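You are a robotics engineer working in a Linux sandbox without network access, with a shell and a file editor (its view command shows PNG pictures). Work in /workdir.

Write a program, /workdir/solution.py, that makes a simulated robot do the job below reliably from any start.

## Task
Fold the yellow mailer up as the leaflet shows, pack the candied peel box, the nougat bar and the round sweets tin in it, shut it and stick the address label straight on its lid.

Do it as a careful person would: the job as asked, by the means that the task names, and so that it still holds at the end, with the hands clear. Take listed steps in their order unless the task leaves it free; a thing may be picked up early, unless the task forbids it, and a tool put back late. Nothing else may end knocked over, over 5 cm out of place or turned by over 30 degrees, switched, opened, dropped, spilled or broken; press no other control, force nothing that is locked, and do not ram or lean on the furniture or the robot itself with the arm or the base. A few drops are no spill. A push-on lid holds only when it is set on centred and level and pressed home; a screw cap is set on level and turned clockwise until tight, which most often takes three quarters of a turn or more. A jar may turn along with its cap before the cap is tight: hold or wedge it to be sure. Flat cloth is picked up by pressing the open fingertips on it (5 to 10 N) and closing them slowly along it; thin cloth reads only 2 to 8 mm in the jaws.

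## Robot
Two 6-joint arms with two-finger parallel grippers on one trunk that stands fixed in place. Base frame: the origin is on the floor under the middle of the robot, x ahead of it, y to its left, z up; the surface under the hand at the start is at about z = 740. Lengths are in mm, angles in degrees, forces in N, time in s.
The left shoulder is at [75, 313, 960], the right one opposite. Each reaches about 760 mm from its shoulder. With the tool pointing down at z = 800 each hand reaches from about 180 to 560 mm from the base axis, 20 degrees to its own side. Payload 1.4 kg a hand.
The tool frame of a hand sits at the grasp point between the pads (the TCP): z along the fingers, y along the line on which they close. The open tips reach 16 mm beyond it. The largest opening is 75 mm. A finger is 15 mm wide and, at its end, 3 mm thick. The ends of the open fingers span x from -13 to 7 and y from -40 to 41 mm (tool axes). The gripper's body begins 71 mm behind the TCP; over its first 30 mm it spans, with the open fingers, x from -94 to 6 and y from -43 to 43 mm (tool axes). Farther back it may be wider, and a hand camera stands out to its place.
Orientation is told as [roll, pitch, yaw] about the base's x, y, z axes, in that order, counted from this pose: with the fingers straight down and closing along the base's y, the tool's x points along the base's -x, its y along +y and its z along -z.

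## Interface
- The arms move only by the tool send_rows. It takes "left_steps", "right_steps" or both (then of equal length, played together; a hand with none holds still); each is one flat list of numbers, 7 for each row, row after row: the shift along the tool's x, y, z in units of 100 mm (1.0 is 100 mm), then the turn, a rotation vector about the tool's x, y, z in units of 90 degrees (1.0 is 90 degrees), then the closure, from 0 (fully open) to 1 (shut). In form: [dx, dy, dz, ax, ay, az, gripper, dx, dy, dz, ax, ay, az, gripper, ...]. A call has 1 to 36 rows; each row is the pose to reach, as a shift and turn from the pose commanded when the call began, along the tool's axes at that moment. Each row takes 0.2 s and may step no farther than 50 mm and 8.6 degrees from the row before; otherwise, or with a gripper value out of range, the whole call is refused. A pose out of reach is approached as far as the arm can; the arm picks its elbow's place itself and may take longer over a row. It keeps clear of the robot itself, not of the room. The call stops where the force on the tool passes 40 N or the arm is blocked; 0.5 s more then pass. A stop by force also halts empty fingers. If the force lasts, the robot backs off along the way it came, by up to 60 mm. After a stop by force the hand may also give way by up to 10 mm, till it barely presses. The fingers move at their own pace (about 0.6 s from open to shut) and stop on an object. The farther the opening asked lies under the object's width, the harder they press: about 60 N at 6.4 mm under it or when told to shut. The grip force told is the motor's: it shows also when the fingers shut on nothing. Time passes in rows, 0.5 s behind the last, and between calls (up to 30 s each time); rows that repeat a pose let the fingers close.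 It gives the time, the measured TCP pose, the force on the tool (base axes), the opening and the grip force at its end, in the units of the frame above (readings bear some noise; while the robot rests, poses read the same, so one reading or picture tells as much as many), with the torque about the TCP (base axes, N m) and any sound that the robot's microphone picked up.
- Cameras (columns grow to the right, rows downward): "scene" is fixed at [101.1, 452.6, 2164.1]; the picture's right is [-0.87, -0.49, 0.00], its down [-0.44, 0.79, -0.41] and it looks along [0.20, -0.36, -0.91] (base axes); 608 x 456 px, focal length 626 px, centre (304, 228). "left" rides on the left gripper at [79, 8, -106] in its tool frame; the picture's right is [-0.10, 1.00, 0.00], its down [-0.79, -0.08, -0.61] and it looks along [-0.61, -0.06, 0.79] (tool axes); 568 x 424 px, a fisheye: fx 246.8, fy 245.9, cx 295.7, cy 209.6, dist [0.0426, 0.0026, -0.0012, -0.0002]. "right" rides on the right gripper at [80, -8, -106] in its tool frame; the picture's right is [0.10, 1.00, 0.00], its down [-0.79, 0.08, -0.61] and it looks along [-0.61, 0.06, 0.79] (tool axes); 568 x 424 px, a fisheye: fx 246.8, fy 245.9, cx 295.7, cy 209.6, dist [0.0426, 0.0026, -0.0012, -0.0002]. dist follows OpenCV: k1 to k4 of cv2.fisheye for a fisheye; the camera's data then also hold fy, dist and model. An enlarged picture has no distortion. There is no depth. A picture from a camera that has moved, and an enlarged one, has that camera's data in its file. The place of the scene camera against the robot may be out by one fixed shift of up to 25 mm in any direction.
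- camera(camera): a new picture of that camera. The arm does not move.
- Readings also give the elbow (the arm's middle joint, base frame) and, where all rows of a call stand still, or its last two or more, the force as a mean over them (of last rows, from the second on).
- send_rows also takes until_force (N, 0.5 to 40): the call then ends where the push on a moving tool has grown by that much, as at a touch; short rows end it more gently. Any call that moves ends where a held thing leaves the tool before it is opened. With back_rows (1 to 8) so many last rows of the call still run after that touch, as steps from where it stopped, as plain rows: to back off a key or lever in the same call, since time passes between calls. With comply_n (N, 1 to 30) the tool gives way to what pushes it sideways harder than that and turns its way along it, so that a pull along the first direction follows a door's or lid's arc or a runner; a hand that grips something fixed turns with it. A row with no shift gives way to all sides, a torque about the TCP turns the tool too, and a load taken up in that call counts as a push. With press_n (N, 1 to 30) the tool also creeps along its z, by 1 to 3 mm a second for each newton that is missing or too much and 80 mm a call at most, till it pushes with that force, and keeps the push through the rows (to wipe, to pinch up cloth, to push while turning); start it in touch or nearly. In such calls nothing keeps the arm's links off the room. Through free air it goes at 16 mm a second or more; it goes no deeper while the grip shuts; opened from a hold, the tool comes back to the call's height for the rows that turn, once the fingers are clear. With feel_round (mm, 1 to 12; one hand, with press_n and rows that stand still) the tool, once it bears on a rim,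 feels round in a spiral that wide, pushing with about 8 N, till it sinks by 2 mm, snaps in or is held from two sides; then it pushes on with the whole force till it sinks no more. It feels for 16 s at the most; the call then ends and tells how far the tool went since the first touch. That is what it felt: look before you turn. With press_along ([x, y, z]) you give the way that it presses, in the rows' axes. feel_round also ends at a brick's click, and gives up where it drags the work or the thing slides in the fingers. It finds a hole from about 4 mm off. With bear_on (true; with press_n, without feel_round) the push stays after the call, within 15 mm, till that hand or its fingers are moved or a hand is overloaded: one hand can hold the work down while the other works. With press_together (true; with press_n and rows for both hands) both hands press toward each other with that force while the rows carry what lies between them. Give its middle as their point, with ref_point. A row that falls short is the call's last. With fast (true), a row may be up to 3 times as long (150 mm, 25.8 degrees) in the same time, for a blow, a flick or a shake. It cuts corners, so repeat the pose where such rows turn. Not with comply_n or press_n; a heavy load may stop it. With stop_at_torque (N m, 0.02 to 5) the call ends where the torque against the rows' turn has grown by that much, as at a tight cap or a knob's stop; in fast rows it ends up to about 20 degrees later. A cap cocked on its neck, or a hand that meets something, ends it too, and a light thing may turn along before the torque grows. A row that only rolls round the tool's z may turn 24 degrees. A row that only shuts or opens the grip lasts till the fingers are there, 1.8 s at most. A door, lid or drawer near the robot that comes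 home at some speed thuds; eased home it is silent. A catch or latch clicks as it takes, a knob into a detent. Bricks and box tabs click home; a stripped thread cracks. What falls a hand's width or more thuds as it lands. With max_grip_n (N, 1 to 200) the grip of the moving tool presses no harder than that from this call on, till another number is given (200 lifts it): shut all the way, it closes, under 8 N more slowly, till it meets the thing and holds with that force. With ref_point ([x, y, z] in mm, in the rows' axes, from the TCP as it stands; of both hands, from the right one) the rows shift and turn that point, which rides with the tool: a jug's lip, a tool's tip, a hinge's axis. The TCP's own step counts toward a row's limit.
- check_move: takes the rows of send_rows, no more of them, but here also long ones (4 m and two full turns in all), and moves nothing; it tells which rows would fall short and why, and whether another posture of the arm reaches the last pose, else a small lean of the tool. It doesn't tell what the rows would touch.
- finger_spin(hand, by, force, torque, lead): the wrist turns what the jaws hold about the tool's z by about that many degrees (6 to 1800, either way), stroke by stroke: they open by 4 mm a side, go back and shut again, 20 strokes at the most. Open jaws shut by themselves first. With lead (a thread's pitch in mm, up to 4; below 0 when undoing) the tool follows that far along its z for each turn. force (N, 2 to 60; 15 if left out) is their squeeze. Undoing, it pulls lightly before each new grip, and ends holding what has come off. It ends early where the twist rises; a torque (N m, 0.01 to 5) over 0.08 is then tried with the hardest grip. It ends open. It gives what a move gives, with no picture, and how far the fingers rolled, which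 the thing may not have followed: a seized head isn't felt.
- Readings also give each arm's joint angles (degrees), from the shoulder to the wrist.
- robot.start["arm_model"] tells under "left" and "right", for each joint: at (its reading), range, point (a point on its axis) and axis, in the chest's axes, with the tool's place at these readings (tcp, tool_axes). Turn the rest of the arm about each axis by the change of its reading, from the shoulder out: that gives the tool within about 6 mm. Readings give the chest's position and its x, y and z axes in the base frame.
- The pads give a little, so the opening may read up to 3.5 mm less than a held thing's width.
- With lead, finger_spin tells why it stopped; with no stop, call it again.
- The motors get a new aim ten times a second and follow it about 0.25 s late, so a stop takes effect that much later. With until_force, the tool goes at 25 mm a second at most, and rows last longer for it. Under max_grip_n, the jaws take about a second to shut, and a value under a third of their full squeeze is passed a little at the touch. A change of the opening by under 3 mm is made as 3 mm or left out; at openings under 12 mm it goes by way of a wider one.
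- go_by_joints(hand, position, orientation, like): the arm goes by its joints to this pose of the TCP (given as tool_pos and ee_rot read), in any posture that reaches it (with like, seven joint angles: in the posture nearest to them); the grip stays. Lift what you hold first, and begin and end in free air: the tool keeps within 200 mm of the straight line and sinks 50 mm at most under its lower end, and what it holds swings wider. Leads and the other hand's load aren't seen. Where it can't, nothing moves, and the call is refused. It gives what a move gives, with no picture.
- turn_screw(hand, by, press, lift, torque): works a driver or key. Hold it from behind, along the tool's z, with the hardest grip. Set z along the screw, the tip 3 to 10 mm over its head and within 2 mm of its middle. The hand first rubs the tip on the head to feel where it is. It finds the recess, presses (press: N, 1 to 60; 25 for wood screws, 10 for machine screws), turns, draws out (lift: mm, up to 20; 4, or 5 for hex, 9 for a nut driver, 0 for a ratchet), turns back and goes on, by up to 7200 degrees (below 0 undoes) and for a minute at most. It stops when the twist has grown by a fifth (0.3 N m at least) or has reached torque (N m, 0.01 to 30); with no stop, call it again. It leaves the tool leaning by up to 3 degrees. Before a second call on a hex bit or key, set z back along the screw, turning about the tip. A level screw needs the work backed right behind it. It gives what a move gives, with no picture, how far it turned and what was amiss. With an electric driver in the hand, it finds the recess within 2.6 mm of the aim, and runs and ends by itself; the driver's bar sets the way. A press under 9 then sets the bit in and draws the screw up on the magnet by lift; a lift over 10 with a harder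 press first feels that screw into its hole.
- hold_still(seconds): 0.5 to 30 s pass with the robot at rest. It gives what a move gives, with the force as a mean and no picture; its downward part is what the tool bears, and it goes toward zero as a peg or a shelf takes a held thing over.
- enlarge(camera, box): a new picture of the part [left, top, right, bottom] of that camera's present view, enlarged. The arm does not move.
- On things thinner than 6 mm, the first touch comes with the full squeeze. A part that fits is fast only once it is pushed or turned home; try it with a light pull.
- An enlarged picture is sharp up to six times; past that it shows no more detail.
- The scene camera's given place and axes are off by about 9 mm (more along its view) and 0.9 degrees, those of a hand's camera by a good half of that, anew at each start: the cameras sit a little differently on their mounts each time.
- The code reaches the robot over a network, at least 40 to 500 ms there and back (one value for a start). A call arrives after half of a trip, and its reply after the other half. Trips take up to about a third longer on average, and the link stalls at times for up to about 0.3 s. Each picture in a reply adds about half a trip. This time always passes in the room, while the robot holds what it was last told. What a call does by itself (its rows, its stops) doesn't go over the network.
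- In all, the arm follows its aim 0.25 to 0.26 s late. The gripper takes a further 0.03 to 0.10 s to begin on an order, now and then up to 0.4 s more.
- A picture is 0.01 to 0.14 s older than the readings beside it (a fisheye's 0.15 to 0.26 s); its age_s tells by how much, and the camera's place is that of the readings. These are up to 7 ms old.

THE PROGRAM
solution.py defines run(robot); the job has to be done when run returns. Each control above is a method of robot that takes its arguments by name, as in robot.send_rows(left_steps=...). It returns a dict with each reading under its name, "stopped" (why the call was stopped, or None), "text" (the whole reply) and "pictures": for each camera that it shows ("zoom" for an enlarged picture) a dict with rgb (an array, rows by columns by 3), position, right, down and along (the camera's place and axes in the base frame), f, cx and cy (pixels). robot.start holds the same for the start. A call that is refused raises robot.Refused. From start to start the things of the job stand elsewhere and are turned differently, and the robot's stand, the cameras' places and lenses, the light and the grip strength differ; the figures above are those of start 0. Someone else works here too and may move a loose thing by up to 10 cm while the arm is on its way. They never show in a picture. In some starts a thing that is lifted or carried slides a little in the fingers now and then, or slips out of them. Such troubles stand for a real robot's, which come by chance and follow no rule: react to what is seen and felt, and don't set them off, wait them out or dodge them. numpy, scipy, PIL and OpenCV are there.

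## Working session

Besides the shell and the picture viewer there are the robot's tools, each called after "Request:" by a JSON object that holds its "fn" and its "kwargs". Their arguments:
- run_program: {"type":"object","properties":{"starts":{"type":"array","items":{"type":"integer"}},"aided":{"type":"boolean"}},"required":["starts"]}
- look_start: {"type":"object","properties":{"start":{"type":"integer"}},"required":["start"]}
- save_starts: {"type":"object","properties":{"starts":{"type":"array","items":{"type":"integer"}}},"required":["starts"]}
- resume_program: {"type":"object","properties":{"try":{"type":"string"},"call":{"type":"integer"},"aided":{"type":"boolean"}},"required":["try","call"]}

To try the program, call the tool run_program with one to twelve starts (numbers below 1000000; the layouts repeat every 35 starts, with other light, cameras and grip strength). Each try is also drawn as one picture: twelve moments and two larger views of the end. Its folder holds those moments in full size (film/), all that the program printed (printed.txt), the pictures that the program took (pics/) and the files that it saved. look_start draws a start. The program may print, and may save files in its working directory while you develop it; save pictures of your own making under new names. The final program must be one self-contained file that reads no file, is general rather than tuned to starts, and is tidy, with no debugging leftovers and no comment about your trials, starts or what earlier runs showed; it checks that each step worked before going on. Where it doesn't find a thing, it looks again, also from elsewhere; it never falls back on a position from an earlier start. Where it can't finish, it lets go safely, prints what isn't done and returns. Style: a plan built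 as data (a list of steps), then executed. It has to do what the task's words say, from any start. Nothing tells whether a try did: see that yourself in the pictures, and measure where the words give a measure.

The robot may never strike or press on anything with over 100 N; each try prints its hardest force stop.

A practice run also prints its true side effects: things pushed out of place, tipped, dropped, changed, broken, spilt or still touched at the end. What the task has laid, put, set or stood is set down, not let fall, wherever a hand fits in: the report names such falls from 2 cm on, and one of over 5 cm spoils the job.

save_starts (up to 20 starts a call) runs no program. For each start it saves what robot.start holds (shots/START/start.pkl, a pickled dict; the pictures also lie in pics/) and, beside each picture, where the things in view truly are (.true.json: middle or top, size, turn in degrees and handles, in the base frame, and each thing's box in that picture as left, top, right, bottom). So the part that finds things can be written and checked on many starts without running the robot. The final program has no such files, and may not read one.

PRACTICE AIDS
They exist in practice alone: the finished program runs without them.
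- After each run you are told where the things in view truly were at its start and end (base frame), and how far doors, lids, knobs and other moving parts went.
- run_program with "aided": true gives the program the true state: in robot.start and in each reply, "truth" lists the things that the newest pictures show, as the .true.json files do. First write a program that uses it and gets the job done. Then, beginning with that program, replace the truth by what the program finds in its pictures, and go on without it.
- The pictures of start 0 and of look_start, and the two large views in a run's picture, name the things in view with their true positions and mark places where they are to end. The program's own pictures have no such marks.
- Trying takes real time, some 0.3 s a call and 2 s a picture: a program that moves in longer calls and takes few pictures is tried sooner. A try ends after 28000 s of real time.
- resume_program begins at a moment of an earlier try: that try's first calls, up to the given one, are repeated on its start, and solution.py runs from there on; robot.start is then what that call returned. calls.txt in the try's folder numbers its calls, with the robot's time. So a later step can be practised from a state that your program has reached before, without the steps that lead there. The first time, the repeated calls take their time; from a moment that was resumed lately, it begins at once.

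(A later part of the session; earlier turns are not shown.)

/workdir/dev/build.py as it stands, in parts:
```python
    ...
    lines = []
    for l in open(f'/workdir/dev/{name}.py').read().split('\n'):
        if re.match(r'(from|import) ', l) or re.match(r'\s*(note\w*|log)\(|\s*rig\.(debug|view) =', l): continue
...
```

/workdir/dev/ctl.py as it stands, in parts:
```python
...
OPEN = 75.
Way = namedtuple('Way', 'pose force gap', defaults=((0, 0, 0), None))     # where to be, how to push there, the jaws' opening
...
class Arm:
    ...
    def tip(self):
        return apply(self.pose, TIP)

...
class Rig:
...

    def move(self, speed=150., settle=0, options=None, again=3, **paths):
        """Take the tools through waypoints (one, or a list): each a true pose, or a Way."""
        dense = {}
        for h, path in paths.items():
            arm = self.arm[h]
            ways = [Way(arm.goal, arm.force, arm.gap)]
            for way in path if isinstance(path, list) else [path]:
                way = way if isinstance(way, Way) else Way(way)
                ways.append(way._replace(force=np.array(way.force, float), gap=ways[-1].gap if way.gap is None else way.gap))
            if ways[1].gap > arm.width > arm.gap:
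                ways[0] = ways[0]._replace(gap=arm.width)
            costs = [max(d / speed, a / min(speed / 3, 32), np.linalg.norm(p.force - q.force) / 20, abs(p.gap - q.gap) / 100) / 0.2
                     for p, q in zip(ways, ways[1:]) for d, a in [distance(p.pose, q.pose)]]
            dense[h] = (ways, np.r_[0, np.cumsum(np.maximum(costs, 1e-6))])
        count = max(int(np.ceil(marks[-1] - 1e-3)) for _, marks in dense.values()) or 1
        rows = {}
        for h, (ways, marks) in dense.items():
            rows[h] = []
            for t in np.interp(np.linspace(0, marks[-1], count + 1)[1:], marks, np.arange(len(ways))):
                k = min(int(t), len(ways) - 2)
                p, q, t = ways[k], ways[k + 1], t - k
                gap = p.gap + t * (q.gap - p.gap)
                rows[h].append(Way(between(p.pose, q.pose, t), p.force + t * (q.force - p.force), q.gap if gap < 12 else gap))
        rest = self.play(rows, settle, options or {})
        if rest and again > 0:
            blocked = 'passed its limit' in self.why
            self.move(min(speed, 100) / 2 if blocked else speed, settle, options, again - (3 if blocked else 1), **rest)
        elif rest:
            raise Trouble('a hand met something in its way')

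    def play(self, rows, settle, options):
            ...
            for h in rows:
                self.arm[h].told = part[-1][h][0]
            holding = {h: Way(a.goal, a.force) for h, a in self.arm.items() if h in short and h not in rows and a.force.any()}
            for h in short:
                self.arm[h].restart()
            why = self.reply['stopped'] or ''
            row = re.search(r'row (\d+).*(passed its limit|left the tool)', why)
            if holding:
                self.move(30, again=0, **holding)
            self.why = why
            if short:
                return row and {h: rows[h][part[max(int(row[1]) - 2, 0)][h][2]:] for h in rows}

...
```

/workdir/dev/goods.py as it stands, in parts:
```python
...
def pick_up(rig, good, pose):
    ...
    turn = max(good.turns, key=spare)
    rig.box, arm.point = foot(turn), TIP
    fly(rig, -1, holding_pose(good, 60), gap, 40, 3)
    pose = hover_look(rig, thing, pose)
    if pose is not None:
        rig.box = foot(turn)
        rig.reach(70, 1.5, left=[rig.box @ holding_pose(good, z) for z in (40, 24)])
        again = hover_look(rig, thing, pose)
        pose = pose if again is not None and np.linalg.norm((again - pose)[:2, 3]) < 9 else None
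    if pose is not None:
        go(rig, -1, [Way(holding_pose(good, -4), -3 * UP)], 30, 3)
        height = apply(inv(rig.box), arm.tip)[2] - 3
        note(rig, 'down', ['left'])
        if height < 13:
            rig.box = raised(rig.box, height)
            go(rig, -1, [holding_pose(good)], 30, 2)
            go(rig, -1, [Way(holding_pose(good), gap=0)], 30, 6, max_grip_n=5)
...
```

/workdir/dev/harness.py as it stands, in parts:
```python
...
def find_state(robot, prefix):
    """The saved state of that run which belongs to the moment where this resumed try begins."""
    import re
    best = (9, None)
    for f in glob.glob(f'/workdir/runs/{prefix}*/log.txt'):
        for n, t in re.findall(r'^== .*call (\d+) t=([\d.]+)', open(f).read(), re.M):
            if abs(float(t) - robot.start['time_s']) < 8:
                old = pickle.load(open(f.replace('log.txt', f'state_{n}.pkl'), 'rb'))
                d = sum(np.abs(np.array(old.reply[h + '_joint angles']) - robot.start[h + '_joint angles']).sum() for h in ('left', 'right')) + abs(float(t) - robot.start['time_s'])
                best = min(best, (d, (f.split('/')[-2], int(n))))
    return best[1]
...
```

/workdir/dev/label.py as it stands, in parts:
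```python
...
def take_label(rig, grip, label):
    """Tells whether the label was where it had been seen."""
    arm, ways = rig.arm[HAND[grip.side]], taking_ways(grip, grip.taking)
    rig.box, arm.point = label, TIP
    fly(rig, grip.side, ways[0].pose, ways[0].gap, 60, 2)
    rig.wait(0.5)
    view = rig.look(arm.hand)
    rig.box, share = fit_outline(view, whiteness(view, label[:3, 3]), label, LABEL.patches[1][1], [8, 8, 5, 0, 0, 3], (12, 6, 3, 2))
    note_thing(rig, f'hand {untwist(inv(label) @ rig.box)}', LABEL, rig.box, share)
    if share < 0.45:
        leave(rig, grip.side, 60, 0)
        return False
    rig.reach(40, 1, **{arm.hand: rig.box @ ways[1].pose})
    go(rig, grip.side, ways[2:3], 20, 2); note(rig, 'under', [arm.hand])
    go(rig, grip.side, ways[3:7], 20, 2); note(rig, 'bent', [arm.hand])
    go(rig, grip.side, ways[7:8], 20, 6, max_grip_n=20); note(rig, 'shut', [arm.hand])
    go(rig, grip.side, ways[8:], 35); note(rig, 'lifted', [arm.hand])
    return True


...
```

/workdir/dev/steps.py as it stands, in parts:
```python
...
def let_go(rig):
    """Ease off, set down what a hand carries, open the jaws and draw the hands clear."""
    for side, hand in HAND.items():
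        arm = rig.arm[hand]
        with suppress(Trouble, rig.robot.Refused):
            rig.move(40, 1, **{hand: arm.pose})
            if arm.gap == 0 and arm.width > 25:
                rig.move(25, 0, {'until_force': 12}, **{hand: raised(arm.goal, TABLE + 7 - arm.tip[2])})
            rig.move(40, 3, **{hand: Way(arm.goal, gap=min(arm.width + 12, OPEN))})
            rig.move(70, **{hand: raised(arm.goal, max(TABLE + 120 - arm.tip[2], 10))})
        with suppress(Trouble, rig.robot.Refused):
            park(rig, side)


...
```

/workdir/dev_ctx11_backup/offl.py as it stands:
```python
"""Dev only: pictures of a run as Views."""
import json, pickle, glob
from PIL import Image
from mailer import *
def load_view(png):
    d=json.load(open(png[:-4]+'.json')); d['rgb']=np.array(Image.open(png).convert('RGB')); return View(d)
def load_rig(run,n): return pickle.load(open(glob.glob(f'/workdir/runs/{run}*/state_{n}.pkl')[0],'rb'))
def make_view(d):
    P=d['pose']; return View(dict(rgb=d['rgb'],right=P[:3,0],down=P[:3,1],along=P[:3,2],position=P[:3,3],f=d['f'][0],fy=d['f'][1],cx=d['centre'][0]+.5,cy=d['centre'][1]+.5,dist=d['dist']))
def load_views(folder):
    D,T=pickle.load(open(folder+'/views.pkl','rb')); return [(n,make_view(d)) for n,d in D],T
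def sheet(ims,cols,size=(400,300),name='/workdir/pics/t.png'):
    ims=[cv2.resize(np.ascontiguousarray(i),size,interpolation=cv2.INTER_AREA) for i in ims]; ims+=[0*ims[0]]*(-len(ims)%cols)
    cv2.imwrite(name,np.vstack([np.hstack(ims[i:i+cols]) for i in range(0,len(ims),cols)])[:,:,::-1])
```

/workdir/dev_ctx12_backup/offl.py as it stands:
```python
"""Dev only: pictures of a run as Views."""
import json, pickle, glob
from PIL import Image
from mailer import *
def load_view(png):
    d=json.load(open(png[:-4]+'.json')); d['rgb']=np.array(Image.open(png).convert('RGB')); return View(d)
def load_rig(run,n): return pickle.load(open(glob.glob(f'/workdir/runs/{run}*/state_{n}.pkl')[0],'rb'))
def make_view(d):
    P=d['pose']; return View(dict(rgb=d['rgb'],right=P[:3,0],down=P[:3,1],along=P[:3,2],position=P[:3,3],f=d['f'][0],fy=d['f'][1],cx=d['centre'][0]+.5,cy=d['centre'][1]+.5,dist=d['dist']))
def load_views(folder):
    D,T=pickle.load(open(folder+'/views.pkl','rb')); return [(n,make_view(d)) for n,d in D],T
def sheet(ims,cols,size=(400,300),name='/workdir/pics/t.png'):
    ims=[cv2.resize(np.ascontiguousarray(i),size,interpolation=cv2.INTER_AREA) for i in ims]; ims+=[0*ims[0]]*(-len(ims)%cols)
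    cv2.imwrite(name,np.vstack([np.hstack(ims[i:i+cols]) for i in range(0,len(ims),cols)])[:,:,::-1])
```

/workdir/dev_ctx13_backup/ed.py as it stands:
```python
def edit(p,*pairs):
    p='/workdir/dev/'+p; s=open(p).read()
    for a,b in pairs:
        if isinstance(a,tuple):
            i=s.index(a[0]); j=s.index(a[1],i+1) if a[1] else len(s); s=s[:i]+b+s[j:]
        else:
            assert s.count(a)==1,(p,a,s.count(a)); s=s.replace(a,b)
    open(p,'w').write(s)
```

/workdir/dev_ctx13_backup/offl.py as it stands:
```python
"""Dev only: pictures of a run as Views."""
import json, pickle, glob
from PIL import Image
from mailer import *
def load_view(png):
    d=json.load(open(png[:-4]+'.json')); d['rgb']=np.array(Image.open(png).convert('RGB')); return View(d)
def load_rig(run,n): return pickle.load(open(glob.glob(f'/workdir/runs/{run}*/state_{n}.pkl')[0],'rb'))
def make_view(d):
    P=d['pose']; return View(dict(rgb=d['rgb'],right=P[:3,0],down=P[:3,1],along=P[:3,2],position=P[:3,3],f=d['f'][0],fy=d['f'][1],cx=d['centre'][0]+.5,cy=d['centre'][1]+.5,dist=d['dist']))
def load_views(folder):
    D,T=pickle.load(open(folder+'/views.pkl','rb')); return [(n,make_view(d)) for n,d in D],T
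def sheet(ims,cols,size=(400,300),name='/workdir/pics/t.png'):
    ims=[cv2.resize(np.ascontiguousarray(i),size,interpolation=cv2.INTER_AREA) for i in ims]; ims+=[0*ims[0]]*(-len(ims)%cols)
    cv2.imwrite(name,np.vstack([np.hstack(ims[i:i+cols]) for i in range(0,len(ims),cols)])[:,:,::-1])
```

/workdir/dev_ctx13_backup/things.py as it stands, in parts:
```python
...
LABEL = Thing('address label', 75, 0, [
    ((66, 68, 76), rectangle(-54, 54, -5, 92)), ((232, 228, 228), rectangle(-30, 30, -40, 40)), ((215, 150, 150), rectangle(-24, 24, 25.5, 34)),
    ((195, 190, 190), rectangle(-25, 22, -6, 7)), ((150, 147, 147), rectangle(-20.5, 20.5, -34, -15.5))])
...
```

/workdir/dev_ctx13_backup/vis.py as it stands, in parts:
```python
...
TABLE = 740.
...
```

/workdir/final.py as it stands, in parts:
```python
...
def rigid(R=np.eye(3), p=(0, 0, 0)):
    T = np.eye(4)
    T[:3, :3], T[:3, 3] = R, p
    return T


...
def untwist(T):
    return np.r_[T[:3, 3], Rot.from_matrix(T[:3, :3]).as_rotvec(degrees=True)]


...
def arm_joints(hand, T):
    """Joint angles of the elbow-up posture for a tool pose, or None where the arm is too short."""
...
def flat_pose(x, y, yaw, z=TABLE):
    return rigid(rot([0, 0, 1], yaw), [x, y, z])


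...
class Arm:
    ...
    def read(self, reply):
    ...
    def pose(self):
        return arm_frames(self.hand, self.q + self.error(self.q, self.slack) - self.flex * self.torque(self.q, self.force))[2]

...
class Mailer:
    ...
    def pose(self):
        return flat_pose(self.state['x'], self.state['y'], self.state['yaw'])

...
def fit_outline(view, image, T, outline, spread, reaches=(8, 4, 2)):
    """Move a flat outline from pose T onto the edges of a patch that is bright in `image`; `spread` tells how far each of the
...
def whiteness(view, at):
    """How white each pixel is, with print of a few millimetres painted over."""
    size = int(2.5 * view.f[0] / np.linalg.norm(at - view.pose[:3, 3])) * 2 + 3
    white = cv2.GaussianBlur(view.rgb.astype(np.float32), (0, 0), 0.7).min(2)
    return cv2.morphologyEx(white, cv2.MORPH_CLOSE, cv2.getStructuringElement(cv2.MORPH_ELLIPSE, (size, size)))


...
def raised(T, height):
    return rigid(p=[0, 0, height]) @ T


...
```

View /workdir/pics/t.png

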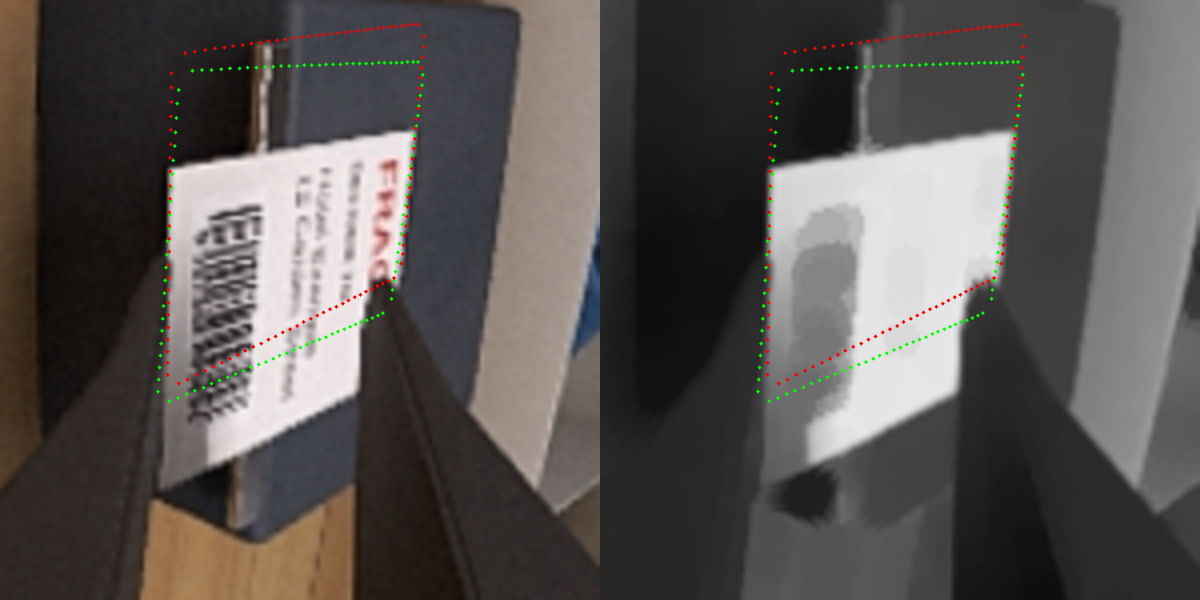

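```bash
cd /workdir; cat > /tmp/l2.py <<'E'
import sys; sys.path.insert(0,'/workdir/dev')
from steps import *
from offl import *
import os,re,time
def hand_view(rig,png,hand):
    v=load_view(png); a=rig.arm[hand]
    a.q=arm_joints(hand,v.told@inv(a.told_mount)); a.force=np.zeros(3)
    v.pose=a.pose@a.told_mount@a.mount
    return v
for lg in sorted(glob.glob('runs/07*/log.txt')):
    txt=open(lg).read(); d=os.path.dirname(lg)
    if 'THING hand' not in txt: continue
    i=txt.index('THING hand')
    m=re.findall(r'THING find scene  label [\d.]+ ([-\d,]+)',txt[:i])[-1]; x,y,z,yaw=map(float,m.split(','))
    side=int(re.findall(r'Grip\(side=(-?1)',txt[:i])[-1]); hand=HAND[side]
    n=re.findall(r'^== .*call (\d+)',txt,re.M)[-1]
    rig=pickle.load(open(f'{d}/state_{n}.pkl','rb'))
    label=flat_pose(x,y,yaw,z)
    pngs=[p for p in sorted(glob.glob(f'{d}/pics/*_{hand}.png'),key=lambda p:int(os.path.basename(p).split('_')[0]))]
    v=hand_view(rig,pngs[-1],hand); w=whiteness(v,label[:3,3]); o=LABEL.patches[1][1]
    out=[]
    t=time.time()
    for f in (lambda:fit_outline(v,w,label,o,[8,8,5,0,0,3],(12,6,3,2)),
              lambda:fit_outline(v,w,label,o,[12,12,5,0,0,3],(26,12,6,3,2)),
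              lambda:max((fit_outline(v,w,label@flat_pose(a,b,0,0),o,[8,8,5,0,0,3],(12,6,3,2)) for a in (0,-18,18) for b in (0,-14,14)),key=lambda r:round(r[1],2))):
        T,s=f(); out.append(f'{untwist(inv(label)@T)[[0,1,2,5]].round(1)} {s:.2f}')
    print(d,*out,f'{time.time()-t:.1f}')
E
python3 /tmp/l2.py
```

```text
runs/071_start10 [-1.9 -1.3 -2.2  1.4] 0.79 [-2.  -1.3 -2.2  1.5] 0.76 [-2.  -1.3 -2.2  1.4] 0.80 0.2
runs/071_start13 [ 5.   1.9  0.3 -0.1] 0.96 [ 5.   1.9  0.3 -0.1] 0.96 [ 5.   1.9  0.3 -0.1] 0.96 0.2
runs/071_start7 [-3.2 -2.8 -1.5  0.8] 0.79 [-3.2 -2.8 -1.5  0.7] 0.79 [-3.2 -2.8 -1.5  0.7] 0.80 0.2
runs/072_start11 [0.1 5.1 0.6 0.8] 0.94 [0.1 5.1 0.6 0.9] 0.94 [0.1 5.1 0.6 0.8] 0.94 0.2
runs/072_start15 [3.4 2.  2.1 0.6] 0.94 [3.4 2.  2.1 0.6] 0.94 [3.4 2.  2.1 0.6] 0.94 0.2
runs/072_start18 [-5.9 -0.5  0.5  4.3] 0.32 [14.3 -5.1  5.5  0.2] 0.61 [14.2 -5.1  5.6  0.3] 0.61 0.2
runs/072_start3 [-1.4 -2.4 -2.7  0.6] 0.97 [-1.4 -2.4 -2.6  0.6] 0.96 [-1.4 -2.4 -2.7  0.6] 0.97 0.2
```

```bash
cd /workdir; for s in 1 17; do grep -n "" runs/072_start$s/log.txt | tail -32 | head -18 | cut -c1-220; grep "^==" runs/072_start$s/log.txt | tail -2 | cut -c1-60; done; for s in 4 8 19 18; do grep "^==" runs/072_start$s/log.txt | tail -2 | cut -c1-60; done; grep -h "THING hover" runs/072_start{4,8,3}/log.txt | cut -c1-100
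```

```text
113:    raise Trouble('a hand met something in its way')
114:ctl.Trouble: a hand met something in its way
115:
116:FAILED 13 Traceback (most recent call last):
117:  File "/workdir/dev/harness.py", line 101, in execute
118:    import steps; steps.carry_out(rig, step, args, tries)
119:                  ~~~~~~~~~~~~~~~^^^^^^^^^^^^^^^^^^^^^^^^
120:  File "/workdir/dev/steps.py", line 226, in carry_out
121:    if step(rig, *args):
122:       ~~~~^^^^^^^^^^^^
123:  File "/workdir/dev/steps.py", line 102, in lock_first_side
124:    if not lock_wall(rig, -1):
125:           ~~~~~~~~~^^^^^^^^^
126:  File "/workdir/dev/fold.py", line 331, in lock_wall
127:    press_wall(rig, side, 20)
128:    ~~~~~~~~~~^^^^^^^^^^^^^^^
129:  File "/workdir/dev/fold.py", line 317, in press_wall
130:    go(rig, side, [Way(wall_pose(side, 77, lean), -force * UP, gap)], 30, rows, **options)
== 12 set the walls upright call 204 t=507.3 B=79 F=82 box=4
== stopped call 219 t=540.9 B=80 F=82 box=407,-46,-89,t0 lI=
120:
121:FAILED 13 Traceback (most recent call last):
122:  File "/workdir/dev/harness.py", line 101, in execute
123:    import steps; steps.carry_out(rig, step, args, tries)
124:                  ~~~~~~~~~~~~~~~^^^^^^^^^^^^^^^^^^^^^^^^
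125:  File "/workdir/dev/steps.py", line 226, in carry_out
126:    if step(rig, *args):
127:       ~~~~^^^^^^^^^^^^
128:  File "/workdir/dev/steps.py", line 102, in lock_first_side
129:    if not lock_wall(rig, -1):
130:           ~~~~~~~~~^^^^^^^^^
131:  File "/workdir/dev/fold.py", line 330, in lock_wall
132:    press_wall(rig, side, 3, tight + play, 4)
133:    ~~~~~~~~~~^^^^^^^^^^^^^^^^^^^^^^^^^^^^^^^
134:  File "/workdir/dev/fold.py", line 317, in press_wall
135:    go(rig, side, [Way(wall_pose(side, 77, lean), -force * UP, gap)], 30, rows, **options)
136:    ~~^^^^^^^^^^^^^^^^^^^^^^^^^^^^^^^^^^^^^^^^^^^^^^^^^^^^^^^^^^^^^^^^^^^^^^^^^^^^^^^^^^^^
137:  File "/workdir/dev/fold.py", line 32, in go
== 12 set the walls upright call 208 t=462.9 B=80 F=83 box=4
== stopped call 223 t=491.5 B=79 F=83 box=402,-12,-90,t0 lI=
== 18 pack the candied peel box call 368 t=755.0 box=397,11,
== stopped call 419 t=826.3 box=397,11,-92,t0 lI=93 lO=90 lT
== 18 pack the candied peel box call 381 t=878.5 box=382,0,-
== stopped call 440 t=983.7 box=382,0,-92,t0 lI=90 lO=90 lT=
== 18 pack the candied peel box call 347 t=706.7 box=398,26,
== stopped call 399 t=787.1 F=89 box=398,26,-89,t0 lI=92 lO=
== 28 press the lid home call 479 t=1033.0 box=408,19,-88,t0
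== stopped call 533 t=1124.7 box=425,20,-64,t0 lT=90 rI=91 r
314 THING hover ts tin 0.93 200,494,760,-94 | 211,497,749-766,y-94,t0
318 THING hover ts tin 0.86 202,494,760,-94 | 211,497,749-766,y-94,t0
344 THING hover el box 0.90 283,534,759,-95 | 298,523,749-766,y-96,t0
349 THING hover el box 0.87 285,536,759,-95 | 298,523,749-766,y-96,t0
375 THING hover at bar 0.81 361,532,759,-89 | 378,520,749-766,y-89,t0
379 THING hover at bar 0.76 363,542,755,-87 | 378,520,749-766,y-89,t0
389 THING hover at bar 0.81 362,533,760,-89 | 378,520,749-766,y-89,t0
395 THING hover at bar 0.75 364,545,754,-88 | 378,520,749-766,y-89,t0
403 THING hover at bar 0.81 362,532,759,-89 | 378,520,749-766,y-89,t0
406 THING hover at bar 0.76 364,542,755,-87 | 378,520,749-766,y-89,t0
414 THING hover at bar 0.81 362,533,759,-89 | 378,520,749-766,y-89,t0
418 THING hover at bar 0.75 364,542,754,-87 | 378,520,749-766,y-89,t0
307 THING hover ts tin 0.94 476,415,763,-131 | 478,395,749-766,y-132,t0
313 THING hover ts tin 0.88 479,416,764,-131 | 478,395,749-766,y-132,t0
325 THING hover ts tin 0.94 481,416,763,-132 | 482,395,749-766,y-134,t0
328 THING hover ts tin 0.87 483,416,763,-132 | 482,395,749-766,y-134,t0
357 THING hover el box 0.91 540,368,762,-135 | 537,341,749-766,y-136,t0
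361 THING hover el box 0.85 540,370,761,-134 | 537,341,749-766,y-136,t0
389 THING hover at bar 0.85 601,318,760,-128 | 596,287,749-766,y-129,t0
395 THING hover at bar 0.70 614,332,756,-127 | 596,287,749-766,y-129,t0
405 THING hover at bar 0.85 602,318,761,-128 | 596,287,749-766,y-129,t0
411 THING hover at bar 0.72 608,326,757,-127 | 596,287,749-766,y-129,t0
422 THING hover at bar 0.85 602,318,761,-128 | 596,287,749-766,y-129,t0
426 THING hover at bar 0.72 609,328,756,-127 | 596,287,749-766,y-129,t0
435 THING hover at bar 0.85 602,319,761,-128 | 596,287,749-766,y-129,t0
439 THING hover at bar 0.71 608,327,756,-127 | 596,287,749-766,y-129,t0
307 THING hover ts tin 0.90 470,401,761,109 | 491,385,749-766,y108,t0
312 THING hover ts tin 0.85 471,399,764,110 | 491,385,749-766,y108,t0
340 THING hover el box 0.90 392,363,761,106 | 415,360,749-766,y104,t0
344 THING hover el box 0.86 392,361,760,106 | 415,360,749-766,y104,t0
371 THING hover at bar 0.82 320,329,757,114 | 339,335,749-766,y111,t0
375 THING hover at bar 0.68 323,322,756,113 | 339,335,749-766,y111,t0
```

```bash
cd /workdir; cp -r dev dev_ctx14_backup; grep -B12 "^FAILED Trace" runs/072_start1/log.txt | cut -c1-200; cat > /tmp/e.py <<'E'
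import sys; sys.path.insert(0,'/workdir/dev')
from ed import edit
edit('ctl.py',("options=None, again=3, **paths","options=None, again=12, **paths"),("again - (3 if blocked else 1)","0 if blocked else again - 1"))
edit('goods.py',("pose = pose if again is not None and np.linalg.norm((again - pose)[:2, 3]) < 9 else None","pose = pose if again is None or np.linalg.norm((again - pose)[:2, 3]) < 22 else None"))
edit('label.py',("""    rig.box, share = fit_outline(view, whiteness(view, label[:3, 3]), label, LABEL.patches[1][1], [8, 8, 5, 0, 0, 3], (12, 6, 3, 2))
""","""    white = whiteness(view, label[:3, 3])
    rig.box, share = max((fit_outline(view, white, label @ rigid(p=[u, v, 0]), LABEL.patches[1][1], [8, 8, 5, 0, 0, 3], (12, 6, 3, 2))
                          for u in (0, -18, 18) for v in (0, -14, 14)), key=lambda fit: fit[1])
"""))
edit('steps.py',("""            if arm.gap == 0 and arm.width > 25:
                rig.move(25, 0, {'until_force': 12}, **{hand: raised(arm.goal, TABLE + 7 - arm.tip[2])})
            rig.move(40, 3, **{hand: Way(arm.goal, gap=min(arm.width + 12, OPEN))})
""","""            if arm.gap == 0 and arm.width > 25:
                rig.move(25, 0, {'until_force': 12}, **{hand: raised(arm.goal, TABLE + 7 - arm.tip[2])})
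            rig.move(40, 3, **{hand: Way(arm.goal, gap=min(arm.width + 50, OPEN) if arm.width > 2 else 14)})
"""))
E
python3 /tmp/e.py; cat dev/lid.py
```

```text
204 SEE 0.95 x=396 y=-54 yaw=-91 F=85 B=77 | B=79 F=82 box=407,-46,-89,t0 lI=22
== 12 set the walls upright call 204 t=507.3 B=79 F=82 box=407,-46,-89,t0 lI=22
209 roll l:(-141,1,97) e(1,5,6) L(-49,-30) w59.5 f4 | B=79 F=82 box=407,-46,-89,t0 lI=41 lO=56 lT=9.4 lfe=90 
210 roll l:(-83,-0,89) e(4,4,10) L(-50,-31) w75.0 f5 | B=78 F=82 box=407,-46,-89,t0 lI=48 lO=80 lT=12 lbe=87 lfe=90 
211 roll l:(-66,-0,64) e(2,4,6) L(-31,-30) w67.2 f3 | B=78 F=82 box=407,-46,-89,t0 lI=76 lO=91 lT=15 lbe=93 lfe=94 
212 roll l:(-72,1,42) e(3,5,8) L(-6,-30) w38.8 f4 | B=78 F=82 box=407,-46,-89,t0 lI=130 lO=90 lT=11 lbe=89 lfe=90 
213 roll l:(-79,3,39) e(2,7,10) L(-1,-30) w23.0 f6 | B=78 F=82 box=407,-46,-89,t0 lI=127 lO=90 lT=31 lbe=90 lfe=90 
215 press 3 0 0.0 l:(-84,-37,85) e(0,4,8) L(0,-28) w8.5 f8 | B=79 F=82 box=407,-46,-89,t0 lI=122 lO=90 lT=57 lbe=90 lfe=90 
216 press 3 14 0.0 l:(-83,-37,80) e(2,4,3) L(-0,-28) w12.5 f4 | B=79 F=82 box=407,-46,-89,t0 lI=122 lO=90 lT=54 lbe=90 lfe=90 
217 press 3 9.3 0.0 l:(-83,-37,79) e(2,4,2) L(-0,-28) w9.5 f3 | B=79 F=82 box=407,-46,-89,t0 lI=121 lO=90 lT=58 lbe=90 lfe=90 
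   !218 send_rows stopped in row 3 (left hand): the held thing left the tool; the commanded pose is now the measured one []
   !219 send_rows stopped in row 6 (left hand): the held thing left the tool; the commanded pose is now the measured one []
FAILED Traceback (most recent call last):
from fold import *

LID_HINGE = np.array([54, 74.35])      # v and z of the lid's crease
LID = 102.6                            # from there to the tuck's crease
LID_PRINT = rectangle(-70.5, 70.5, 132.3, 224.3)


def radial(angle, along, off=0.):
    """A step in v and z: along a panel that leans by this angle toward the robot, and off its outer face."""
    c, s = polar(angle, 1)
    return np.array([off * c - along * s, along * c + off * s])


def lid_grip_pose(side, back=0.):
    """The jaws on the upright lid, reaching in over a flat wing."""
    return hand_pose([side * 60, 54, 140], [0, 0, 1], side * 66) @ rigid(p=[0, 0, -back])


def has_card(rig, side):
    return 1.2 < rig.arm[HAND[side]].width < 8


def hold_lid(rig, side):
    rig.arm[HAND[side]].point = TIP
    fly(rig, side, lid_grip_pose(side, 85), 50, 40, 3)
    rig.reach(80, 2, **{HAND[side]: rig.box @ lid_grip_pose(side)})
    go(rig, side, [Way(lid_grip_pose(side), gap=0)], 30, 5, max_grip_n=35)


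def let_go_lid(rig, side):
    go(rig, side, [Way(lid_grip_pose(side), gap=30)], 30, 2)
    go(rig, side, [lid_grip_pose(side, 100)], 100)
    park(rig, side)


def squeeze_flap(rig, side, at, gaps, seconds):
    """With one finger behind the lid and the other on a flap, narrow the jaws and let the fold set."""
    arm = rig.arm[HAND[side]]
    go(rig, side, [Way(at(g), gap=g) for g in np.linspace(*gaps, 4)], 25, 2, max_grip_n=30); note(rig, 'squeezed')
    rig.wait(seconds); note(rig, 'dwelt', [arm.hand])


def wing_hand(side, u, v, y):
    """The jaws across the upright lid, reaching in from the side; `y` tells which point between them goes to u and v."""
    return aim([side * u, v, 132], side, 55, 4, 82, [0, side * y, 16])


def fold_wing(rig, side, gap=20, seconds=6):
    arm, wide = rig.arm[HAND[side]], 58
    at = lambda a, off=0.: wing_hand(side, *(np.add([76.6, 54], polar(-a, 41)) + polar(90 - a, 4.5 + off)), -wide / 2 - 1.2)
    arm.point = np.array([0, -side * (wide / 2 + 1.2), 16])
    fly(rig, side, moved(at(0, 14), side * 40), wide, 10, 4, 20)
    rig.reach(90, 2.5, **{arm.hand: rig.box @ at(0, 14)})
    bend(rig, side, at, (0, 0, -side), (0, 30, 60, 90, 125), (0, -2.3, 0))
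    squeeze_flap(rig, side, lambda g: wing_hand(side, np.interp(g, [20, 40], [42, 48]), 56.5, g / 2), (40, gap), seconds)
    go(rig, side, [Way(wing_hand(side, u, 60, g / 2), gap=g) for u, g in ((48, 44), (80, 48), (125, 48), (185, 48))], 80); note(rig, 'wing off', [arm.hand])


def tuck_hand(side, v, z, y, lean=0.):
    """The jaws across the lid, reaching down on it; `y` tells which point between them goes to v and z."""
    return hand_pose([-side * 10, v, z], [side, 0, 0], side * 40, lean, [0, -side * y, 16])


def fold_tuck(rig, side, gap=47, seconds=6, depth=20):
    """Fold the tuck no farther than it needs to get in: it has to spring against the front wall to keep the lid shut."""
    arm, ridge = rig.arm[HAND[side]], LID_HINGE + [0, LID]
    wide = 60
    at = lambda a, off=0.: tuck_hand(side, *ridge + radial(a, np.interp(a, [50, 100], [52, 46]), 4 + off), -wide / 2 - 1.2, np.interp(a, [0, 60], [-3, 0]))
    arm.point = np.array([0, side * (wide / 2 + 1.2), 16])
    fly(rig, side, at(0, 14), wide, 5, 2.5, 100)
    bend(rig, side, at, (1, 0, 0), (0, 25, 50, 75, 102), (0, -3.5, 0))
    squeeze_flap(rig, side, lambda g: tuck_hand(side, 56.5, ridge[1] - depth, g / 2), (gap + 6, gap), seconds)
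    go(rig, side, [Way(tuck_hand(side, 60, z, g / 2), gap=g) for z, g in ((160, 54), (185, 54), (228, 54))], 80)
    leave(rig, side, 0, 150); note(rig, 'tuck off', [arm.hand])


def sticks_out(rig, flap, angle):
    """Whether there is card where only this flap would be if it lay flat, rather than folded to that angle."""
    box = rig.mailer
    flat, folded = {**box.state, flap: 0}, {**box.state, flap: angle}
    view = rig.zoom(np.vstack(box.corners(flat)))
    votes = yellow_votes(view, rig.split)[box.silhouette(view, flat) > cv2.dilate(box.silhouette(view, folded), np.ones((15, 15)))]
    log('sticks', flap, np.sum(votes > 0), np.sum(votes < 0))
    return np.sum(votes > 0) > 2 * np.sum(votes < 0) + 150


def front_grip_pose(side, back=0.):
    return hand_pose([side * (18 + back / 3), -54, 36 + back], [side, 0, 0], side * 25, -min(back / 3, 12))


def hold_front(rig, side):
    """Grip the front wall and hold the box down by it."""
    rig.arm[HAND[side]].point = TIP
    fly(rig, side, front_grip_pose(side, 50), 24, 5, 1.5, 60, [moved(front_grip_pose(side, 50), side * 140, -15, 30)])
    go(rig, side, [front_grip_pose(side, 30), front_grip_pose(side)], 70, 1)
    go(rig, side, [Way(front_grip_pose(side), gap=0)], 30, 5, max_grip_n=30)
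    go(rig, side, [Way(front_grip_pose(side), -8 * UP)], 30)


def let_go_front(rig, side):
    go(rig, side, [front_grip_pose(side)], 30)
    go(rig, side, [Way(front_grip_pose(side), gap=24)], 30, 2)
    go(rig, side, [front_grip_pose(side, 30), front_grip_pose(side, 55), moved(front_grip_pose(side, 60), side * 130, -15, 10)], 100)
    park(rig, side)


def wall_top_pose(side, z):
    return aim([side * 83.5, -5, z], side, 38)


def hold_wall_top(rig, side):
    """Hold the box down with the shut fingertips on a side wall, outside of all that the lid sweeps."""
    rig.arm[HAND[side]].point = TIP
    fly(rig, side, wall_top_pose(side, 90), 0, 15, 1, 50)
    go(rig, side, [wall_top_pose(side, 77), Way(wall_top_pose(side, 77), (-side * 2.5, 0, -20))], 30)


def lid_way(side, lid, tuck=None, along=70, off=0., gap=OPEN, lean=0., push=0.):
    """One fingertip on the lid at this angle; the other, if an angle is given for the tuck, holds the tuck in."""
    rear, force = LID_HINGE + radial(lid, along, 1.35 + off), radial(lid, 0, -push)
    if tuck:
        span = rear - (LID_HINGE + radial(lid, LID) + radial(lid + tuck, 36, 1.35))
        gap, lean = np.linalg.norm(span), -np.degrees(np.arctan2(span[1], span[0]))
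        force = force + radial(lid + tuck, 0, (70 - tuck) / 15)
    return Way(hand_pose([-side * 5, *rear], [side, 0, 0], side * 30, lean, [6, -side * gap / 2, 16]), (0, *force), gap)


def tip_lid(rig, side, top=62):
    """Bend the lid forward with the shut fingers, so that it stays about half open."""
    arm = rig.arm[HAND[side]]
    arm.point = np.array([6, 0, 16.])
    at = lambda a, off=3., along=84: lid_way(side, a, None, along, off, 0, np.interp(a, [0, 30], [0, -8])).pose
    fly(rig, side, at(0, 16, 120), 0, 0, 3, 110)
    rig.reach(90, 2.5, **{arm.hand: rig.box @ at(0, 16)})
    bend(rig, side, at, (1, 0, 0), (0, 20, 42, top), (0, -2, 0))
    rig.wait(2); note(rig, 'tipped')
    go(rig, side, [at(45), at(32), raised(at(30), 30)], 80); note(rig, 'off')


def shut_lid(rig, side, tuck=120):
    arm = rig.arm[HAND[side]]
    arm.point = np.array([6, 0, 16.])
    way = lambda *a, **k: lid_way(side, *a, **k)
    travel(rig, side, [raised(way(34, off=6).pose, 50)], OPEN)
    rig.reach(80, 2, **{arm.hand: rig.box @ way(34, off=6).pose}); note(rig, 'astride')
    go(rig, side, [way(34, gap=60, lean=-3), way(34, 102), way(35, tuck, push=0.8)], 30, 3); note(rig, 'pinched')
    for a in (44, 53, 62):
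        go(rig, side, [way(a, tuck, push=(a - 22) / 16)], 40, 2); note(rig, f'lid {a}')
    for a, gap, lean in ((70, 42, -27), (77, 50, -17), (84, 60, -8), (90, 70, -3)):
        go(rig, side, [way(a, gap=gap, lean=lean, push=3.2)], 40, 2); note(rig, f'lid {a}')
    go(rig, side, [way(90, gap=70, lean=-3), raised(way(90, gap=70).pose, 70)], 50)


def presser_pose(side, u, v, z):
    return hand_pose([u, v, z], [side, 0, 0], side * 22, 0)


def press_lid_home(rig, side, force=10):
    at = lambda z: presser_pose(side, 0, -39, 75.7 + z)
    rig.arm[HAND[side]].point = TIP
    fly(rig, side, at(42), 0, 30, 1.5, 60)
    go(rig, side, [at(22), Way(at(0), -2 * UP), Way(at(0), -force * UP)], 30, 4)
    rig.wait(12); note(rig, 'pressed', [HAND[side]])
    go(rig, side, [Way(at(0), -2 * UP), at(10), at(45)], 40)


def printed_lid(view, state):
    """The mailer's state with the lid's angle and the place at which the frame printed on the lid lies best on the picture."""
    lines = thin_lines(view, 1.6)
    points = np.pad(edge_samples(LID_PRINT, 6.)[0], ((0, 0), (0, 1)))
    shifts = np.array([(x, y, 0) for x in np.arange(-4, 4.1, 0.8) for y in np.arange(-4, 4.1, 0.8)])
    fits = []
    for lid in range(30, 93, 2):
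        for yaw in state['yaw'] + np.arange(-2, 2.1, 0.8):
            at = apply(Mailer.frames({**state, 'B': 90.5, 'lid': lid, 'yaw': yaw})['lid'], points)
            scores = view.sample(lines, view.project(at + shifts[:, None])).mean(1)
            fits.append((scores.max(), lid, yaw, *shifts[scores.argmax(), :2]))
    score, lid, yaw, x, y = max(fits)
    log('lid', round(score, 2), lid, x.round(1), y.round(1), (yaw - state['yaw']).round(1))
    return {**state, 'lid': lid, 'yaw': yaw, 'x': state['x'] + x, 'y': state['y'] + y} if score > 0.2 else state


def see_lid(rig, angle, span):
    see(rig, lid=(angle, span))
    rig.mailer.state = printed_lid(rig.zoom(np.vstack(rig.mailer.corners(rig.mailer.state)), 6), rig.mailer.state)
    rig.box = rig.mailer.pose
    return rig.mailer.state['lid']
```

```bash
cd /workdir; grep -B6 "^FAILED Trace" runs/072_start17/log.txt | cut -c1-160;  grep -A30 "^FAILED Trace" runs/072_start17/log.txt | grep File; grep -A30 "^FAILED Trace" runs/072_start1/log.txt | grep File | tail -4; sed -n '215,222p' runs/072_start1/calls.txt | cut -c1-200
```

```text
   !216 send_rows stopped in row 3 (left hand): the held thing left the tool; the commanded pose is now the measured one []
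218 roll l:(-79,-1,33) e(2,3,4) L(-1,-31) w23.1 f2 | B=78 F=83 box=402,-12,-90,t0 lI=122 lO=90 lT=42 lbe=90 lfe=90 
220 press 3 0 0.0 l:(-83,-40,82) e(2,1,5) L(-0,-28) w8.5 f7 | B=79 F=83 box=402,-12,-90,t0 lI=122 lO=90 lT=58 lbe=90 lfe=90 
221 press 3 14 0.0 l:(-82,-40,78) e(2,1,1) L(-1,-28) w13.9 f3 | B=79 F=83 box=402,-12,-90,t0 lI=121 lO=90 lT=55 lbe=90 lfe=90 
   !222 send_rows stopped in row 3 (left hand): the held thing left the tool; the commanded pose is now the measured one []
   !223 send_rows stopped in row 1 (left hand): the held thing left the tool; the commanded pose is now the measured one []
FAILED Traceback (most recent call last):
  File "/workdir/dev/steps.py", line 226, in carry_out
  File "/workdir/dev/steps.py", line 102, in lock_first_side
  File "/workdir/dev/fold.py", line 330, in lock_wall
  File "/workdir/dev/fold.py", line 317, in press_wall
  File "/workdir/dev/fold.py", line 32, in go
  File "/workdir/dev/ctl.py", line 190, in move
  File "/workdir/dev/ctl.py", line 226, in play
  File "/workdir/dev/ctl.py", line 195, in move
  File "/workdir/dev/harness.py", line 101, in execute
  File "/workdir/dev/steps.py", line 226, in carry_out
  File "/workdir/dev/ctl.py", line 226, in play
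  File "/workdir/dev/ctl.py", line 195, in move
  File "/workdir/dev/harness.py", line 101, in execute
  File "/workdir/dev/steps.py", line 226, in carry_out
215 532.7 s send_rows
216 534.6 s send_rows
217 536.5 s send_rows
218 538.2 s send_rows
219 540.9 s send_rows
220 542.1 s send_rows
221 543.8 s send_rows
222 546.2 s send_rows
```

```bash
cd /workdir; python3 - <<'E'
import sys; sys.path.insert(0,'/workdir/dev')
from ed import edit
edit('ctl.py',("self.move(30, again=0, **holding)","self.move(30, **holding)"),("again=12","again=8"))
E
seq 0 19 | xargs -P 8 -n 1 python3 dev/dryall.py 2 40 2>&1 | cut -c1-150 | tail -22; nproc
```

```text
1 568 965s grip 102.0 Grip(side=1, turn=-30, camera=1, taking=48, laying=36) 0 | [29] feeder=7@take_label:75 mr=7@travel:44
3 578 966s grip 98.5585912608235 Grip(side=1, turn=15, camera=1, taking=48, laying=36) 0
0 609 982s [4] mr=7@peel:156 | grip 108.55 Grip(side=1, turn=15, camera=-1, taking=30, laying=36) 28 | grip 90.75 Grip(side=1, turn=15, camera=-1, tak
5 554 978s grip 113.8 Grip(side=1, turn=30, camera=-1, taking=30, laying=30) 28 | grip 96.0 Grip(side=1, turn=30, camera=-1, taking=30, laying=30) 0
4 610 1013s [7] ml=7@push_away:224 | [12] ml=2@set_upright:285 | grip 110.05361045068506 Grip(side=-1, turn=-30, camera=-1, taking=54, laying=36) 0 | 
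2 558 980s [4] mr=7@peel:156 | grip 110.05 Grip(side=1, turn=15, camera=-1, taking=36, laying=36) 28 | grip 92.25 Grip(side=1, turn=15, camera=-1, tak
6 575 979s grip 110.05 Grip(side=1, turn=15, camera=-1, taking=36, laying=36) 28 | grip 92.25 Grip(side=1, turn=15, camera=-1, taking=36, laying=36) 0
7 599 986s grip 106.3 Grip(side=1, turn=0, camera=-1, taking=24, laying=42) 28 | grip 88.5 Grip(side=1, turn=0, camera=-1, taking=24, laying=42) 0
14 556 964s [4] mr=8@peel:156 | grip 105.0 Grip(side=1, turn=0, camera=1, taking=60, laying=36) 0 | [29] feeder=5@take_label:75
15 548 961s [3] feeder=8@peel:146 | grip 100.5 Grip(side=1, turn=-30, camera=1, taking=42, laying=36) 0 | [29] mr=7@travel:44
13 574 963s grip 114.07268667605013 Grip(side=1, turn=-30, camera=1, taking=60, laying=36) 0 | [29] feeder=2@take_label:75 mr=7@travel:44
10 569 983s grip 106.3 Grip(side=1, turn=0, camera=-1, taking=24, laying=42) 28 | grip 88.5 Grip(side=1, turn=0, camera=-1, taking=24, laying=42) 0
11 620 988s [4] ml=7@peel:156 | grip 95.25 Grip(side=1, turn=-15, camera=1, taking=48, laying=36) 0
8 546 1022s grip 106.3 Grip(side=1, turn=0, camera=-1, taking=24, laying=42) 28 | grip 88.5 Grip(side=1, turn=0, camera=-1, taking=24, laying=42) 0
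12 533 1018s [2] ml=7@peel:156 | grip 113.05 Grip(side=1, turn=15, camera=-1, taking=48, laying=36) 28 | grip 95.25 Grip(side=1, turn=15, camera=-1, t
9 528 1024s [4] ml=8@peel:156 | grip 113.8 Grip(side=1, turn=30, camera=-1, taking=30, laying=30) 28 | grip 96.0 Grip(side=1, turn=30, camera=-1, taki
16 604 986s grip 174.03034053303713 Grip(side=1, turn=-30, camera=1, taking=72, laying=36) 0 | [29] feeder=3@take_label:74 mr=5@take_label:74
19 578 964s grip 100.5 Grip(side=1, turn=-30, camera=1, taking=42, laying=36) 0 | [29] mr=7@travel:44
17 540 1026s grip 102.0 Grip(side=1, turn=-30, camera=1, taking=48, laying=36) 0 | [29] feeder=7@take_label:75 mr=7@travel:44
18 609 979s grip 110.05 Grip(side=1, turn=15, camera=-1, taking=36, laying=36) 28 | grip 92.25 Grip(side=1, turn=15, camera=-1, taking=36, laying=36) 
2
```

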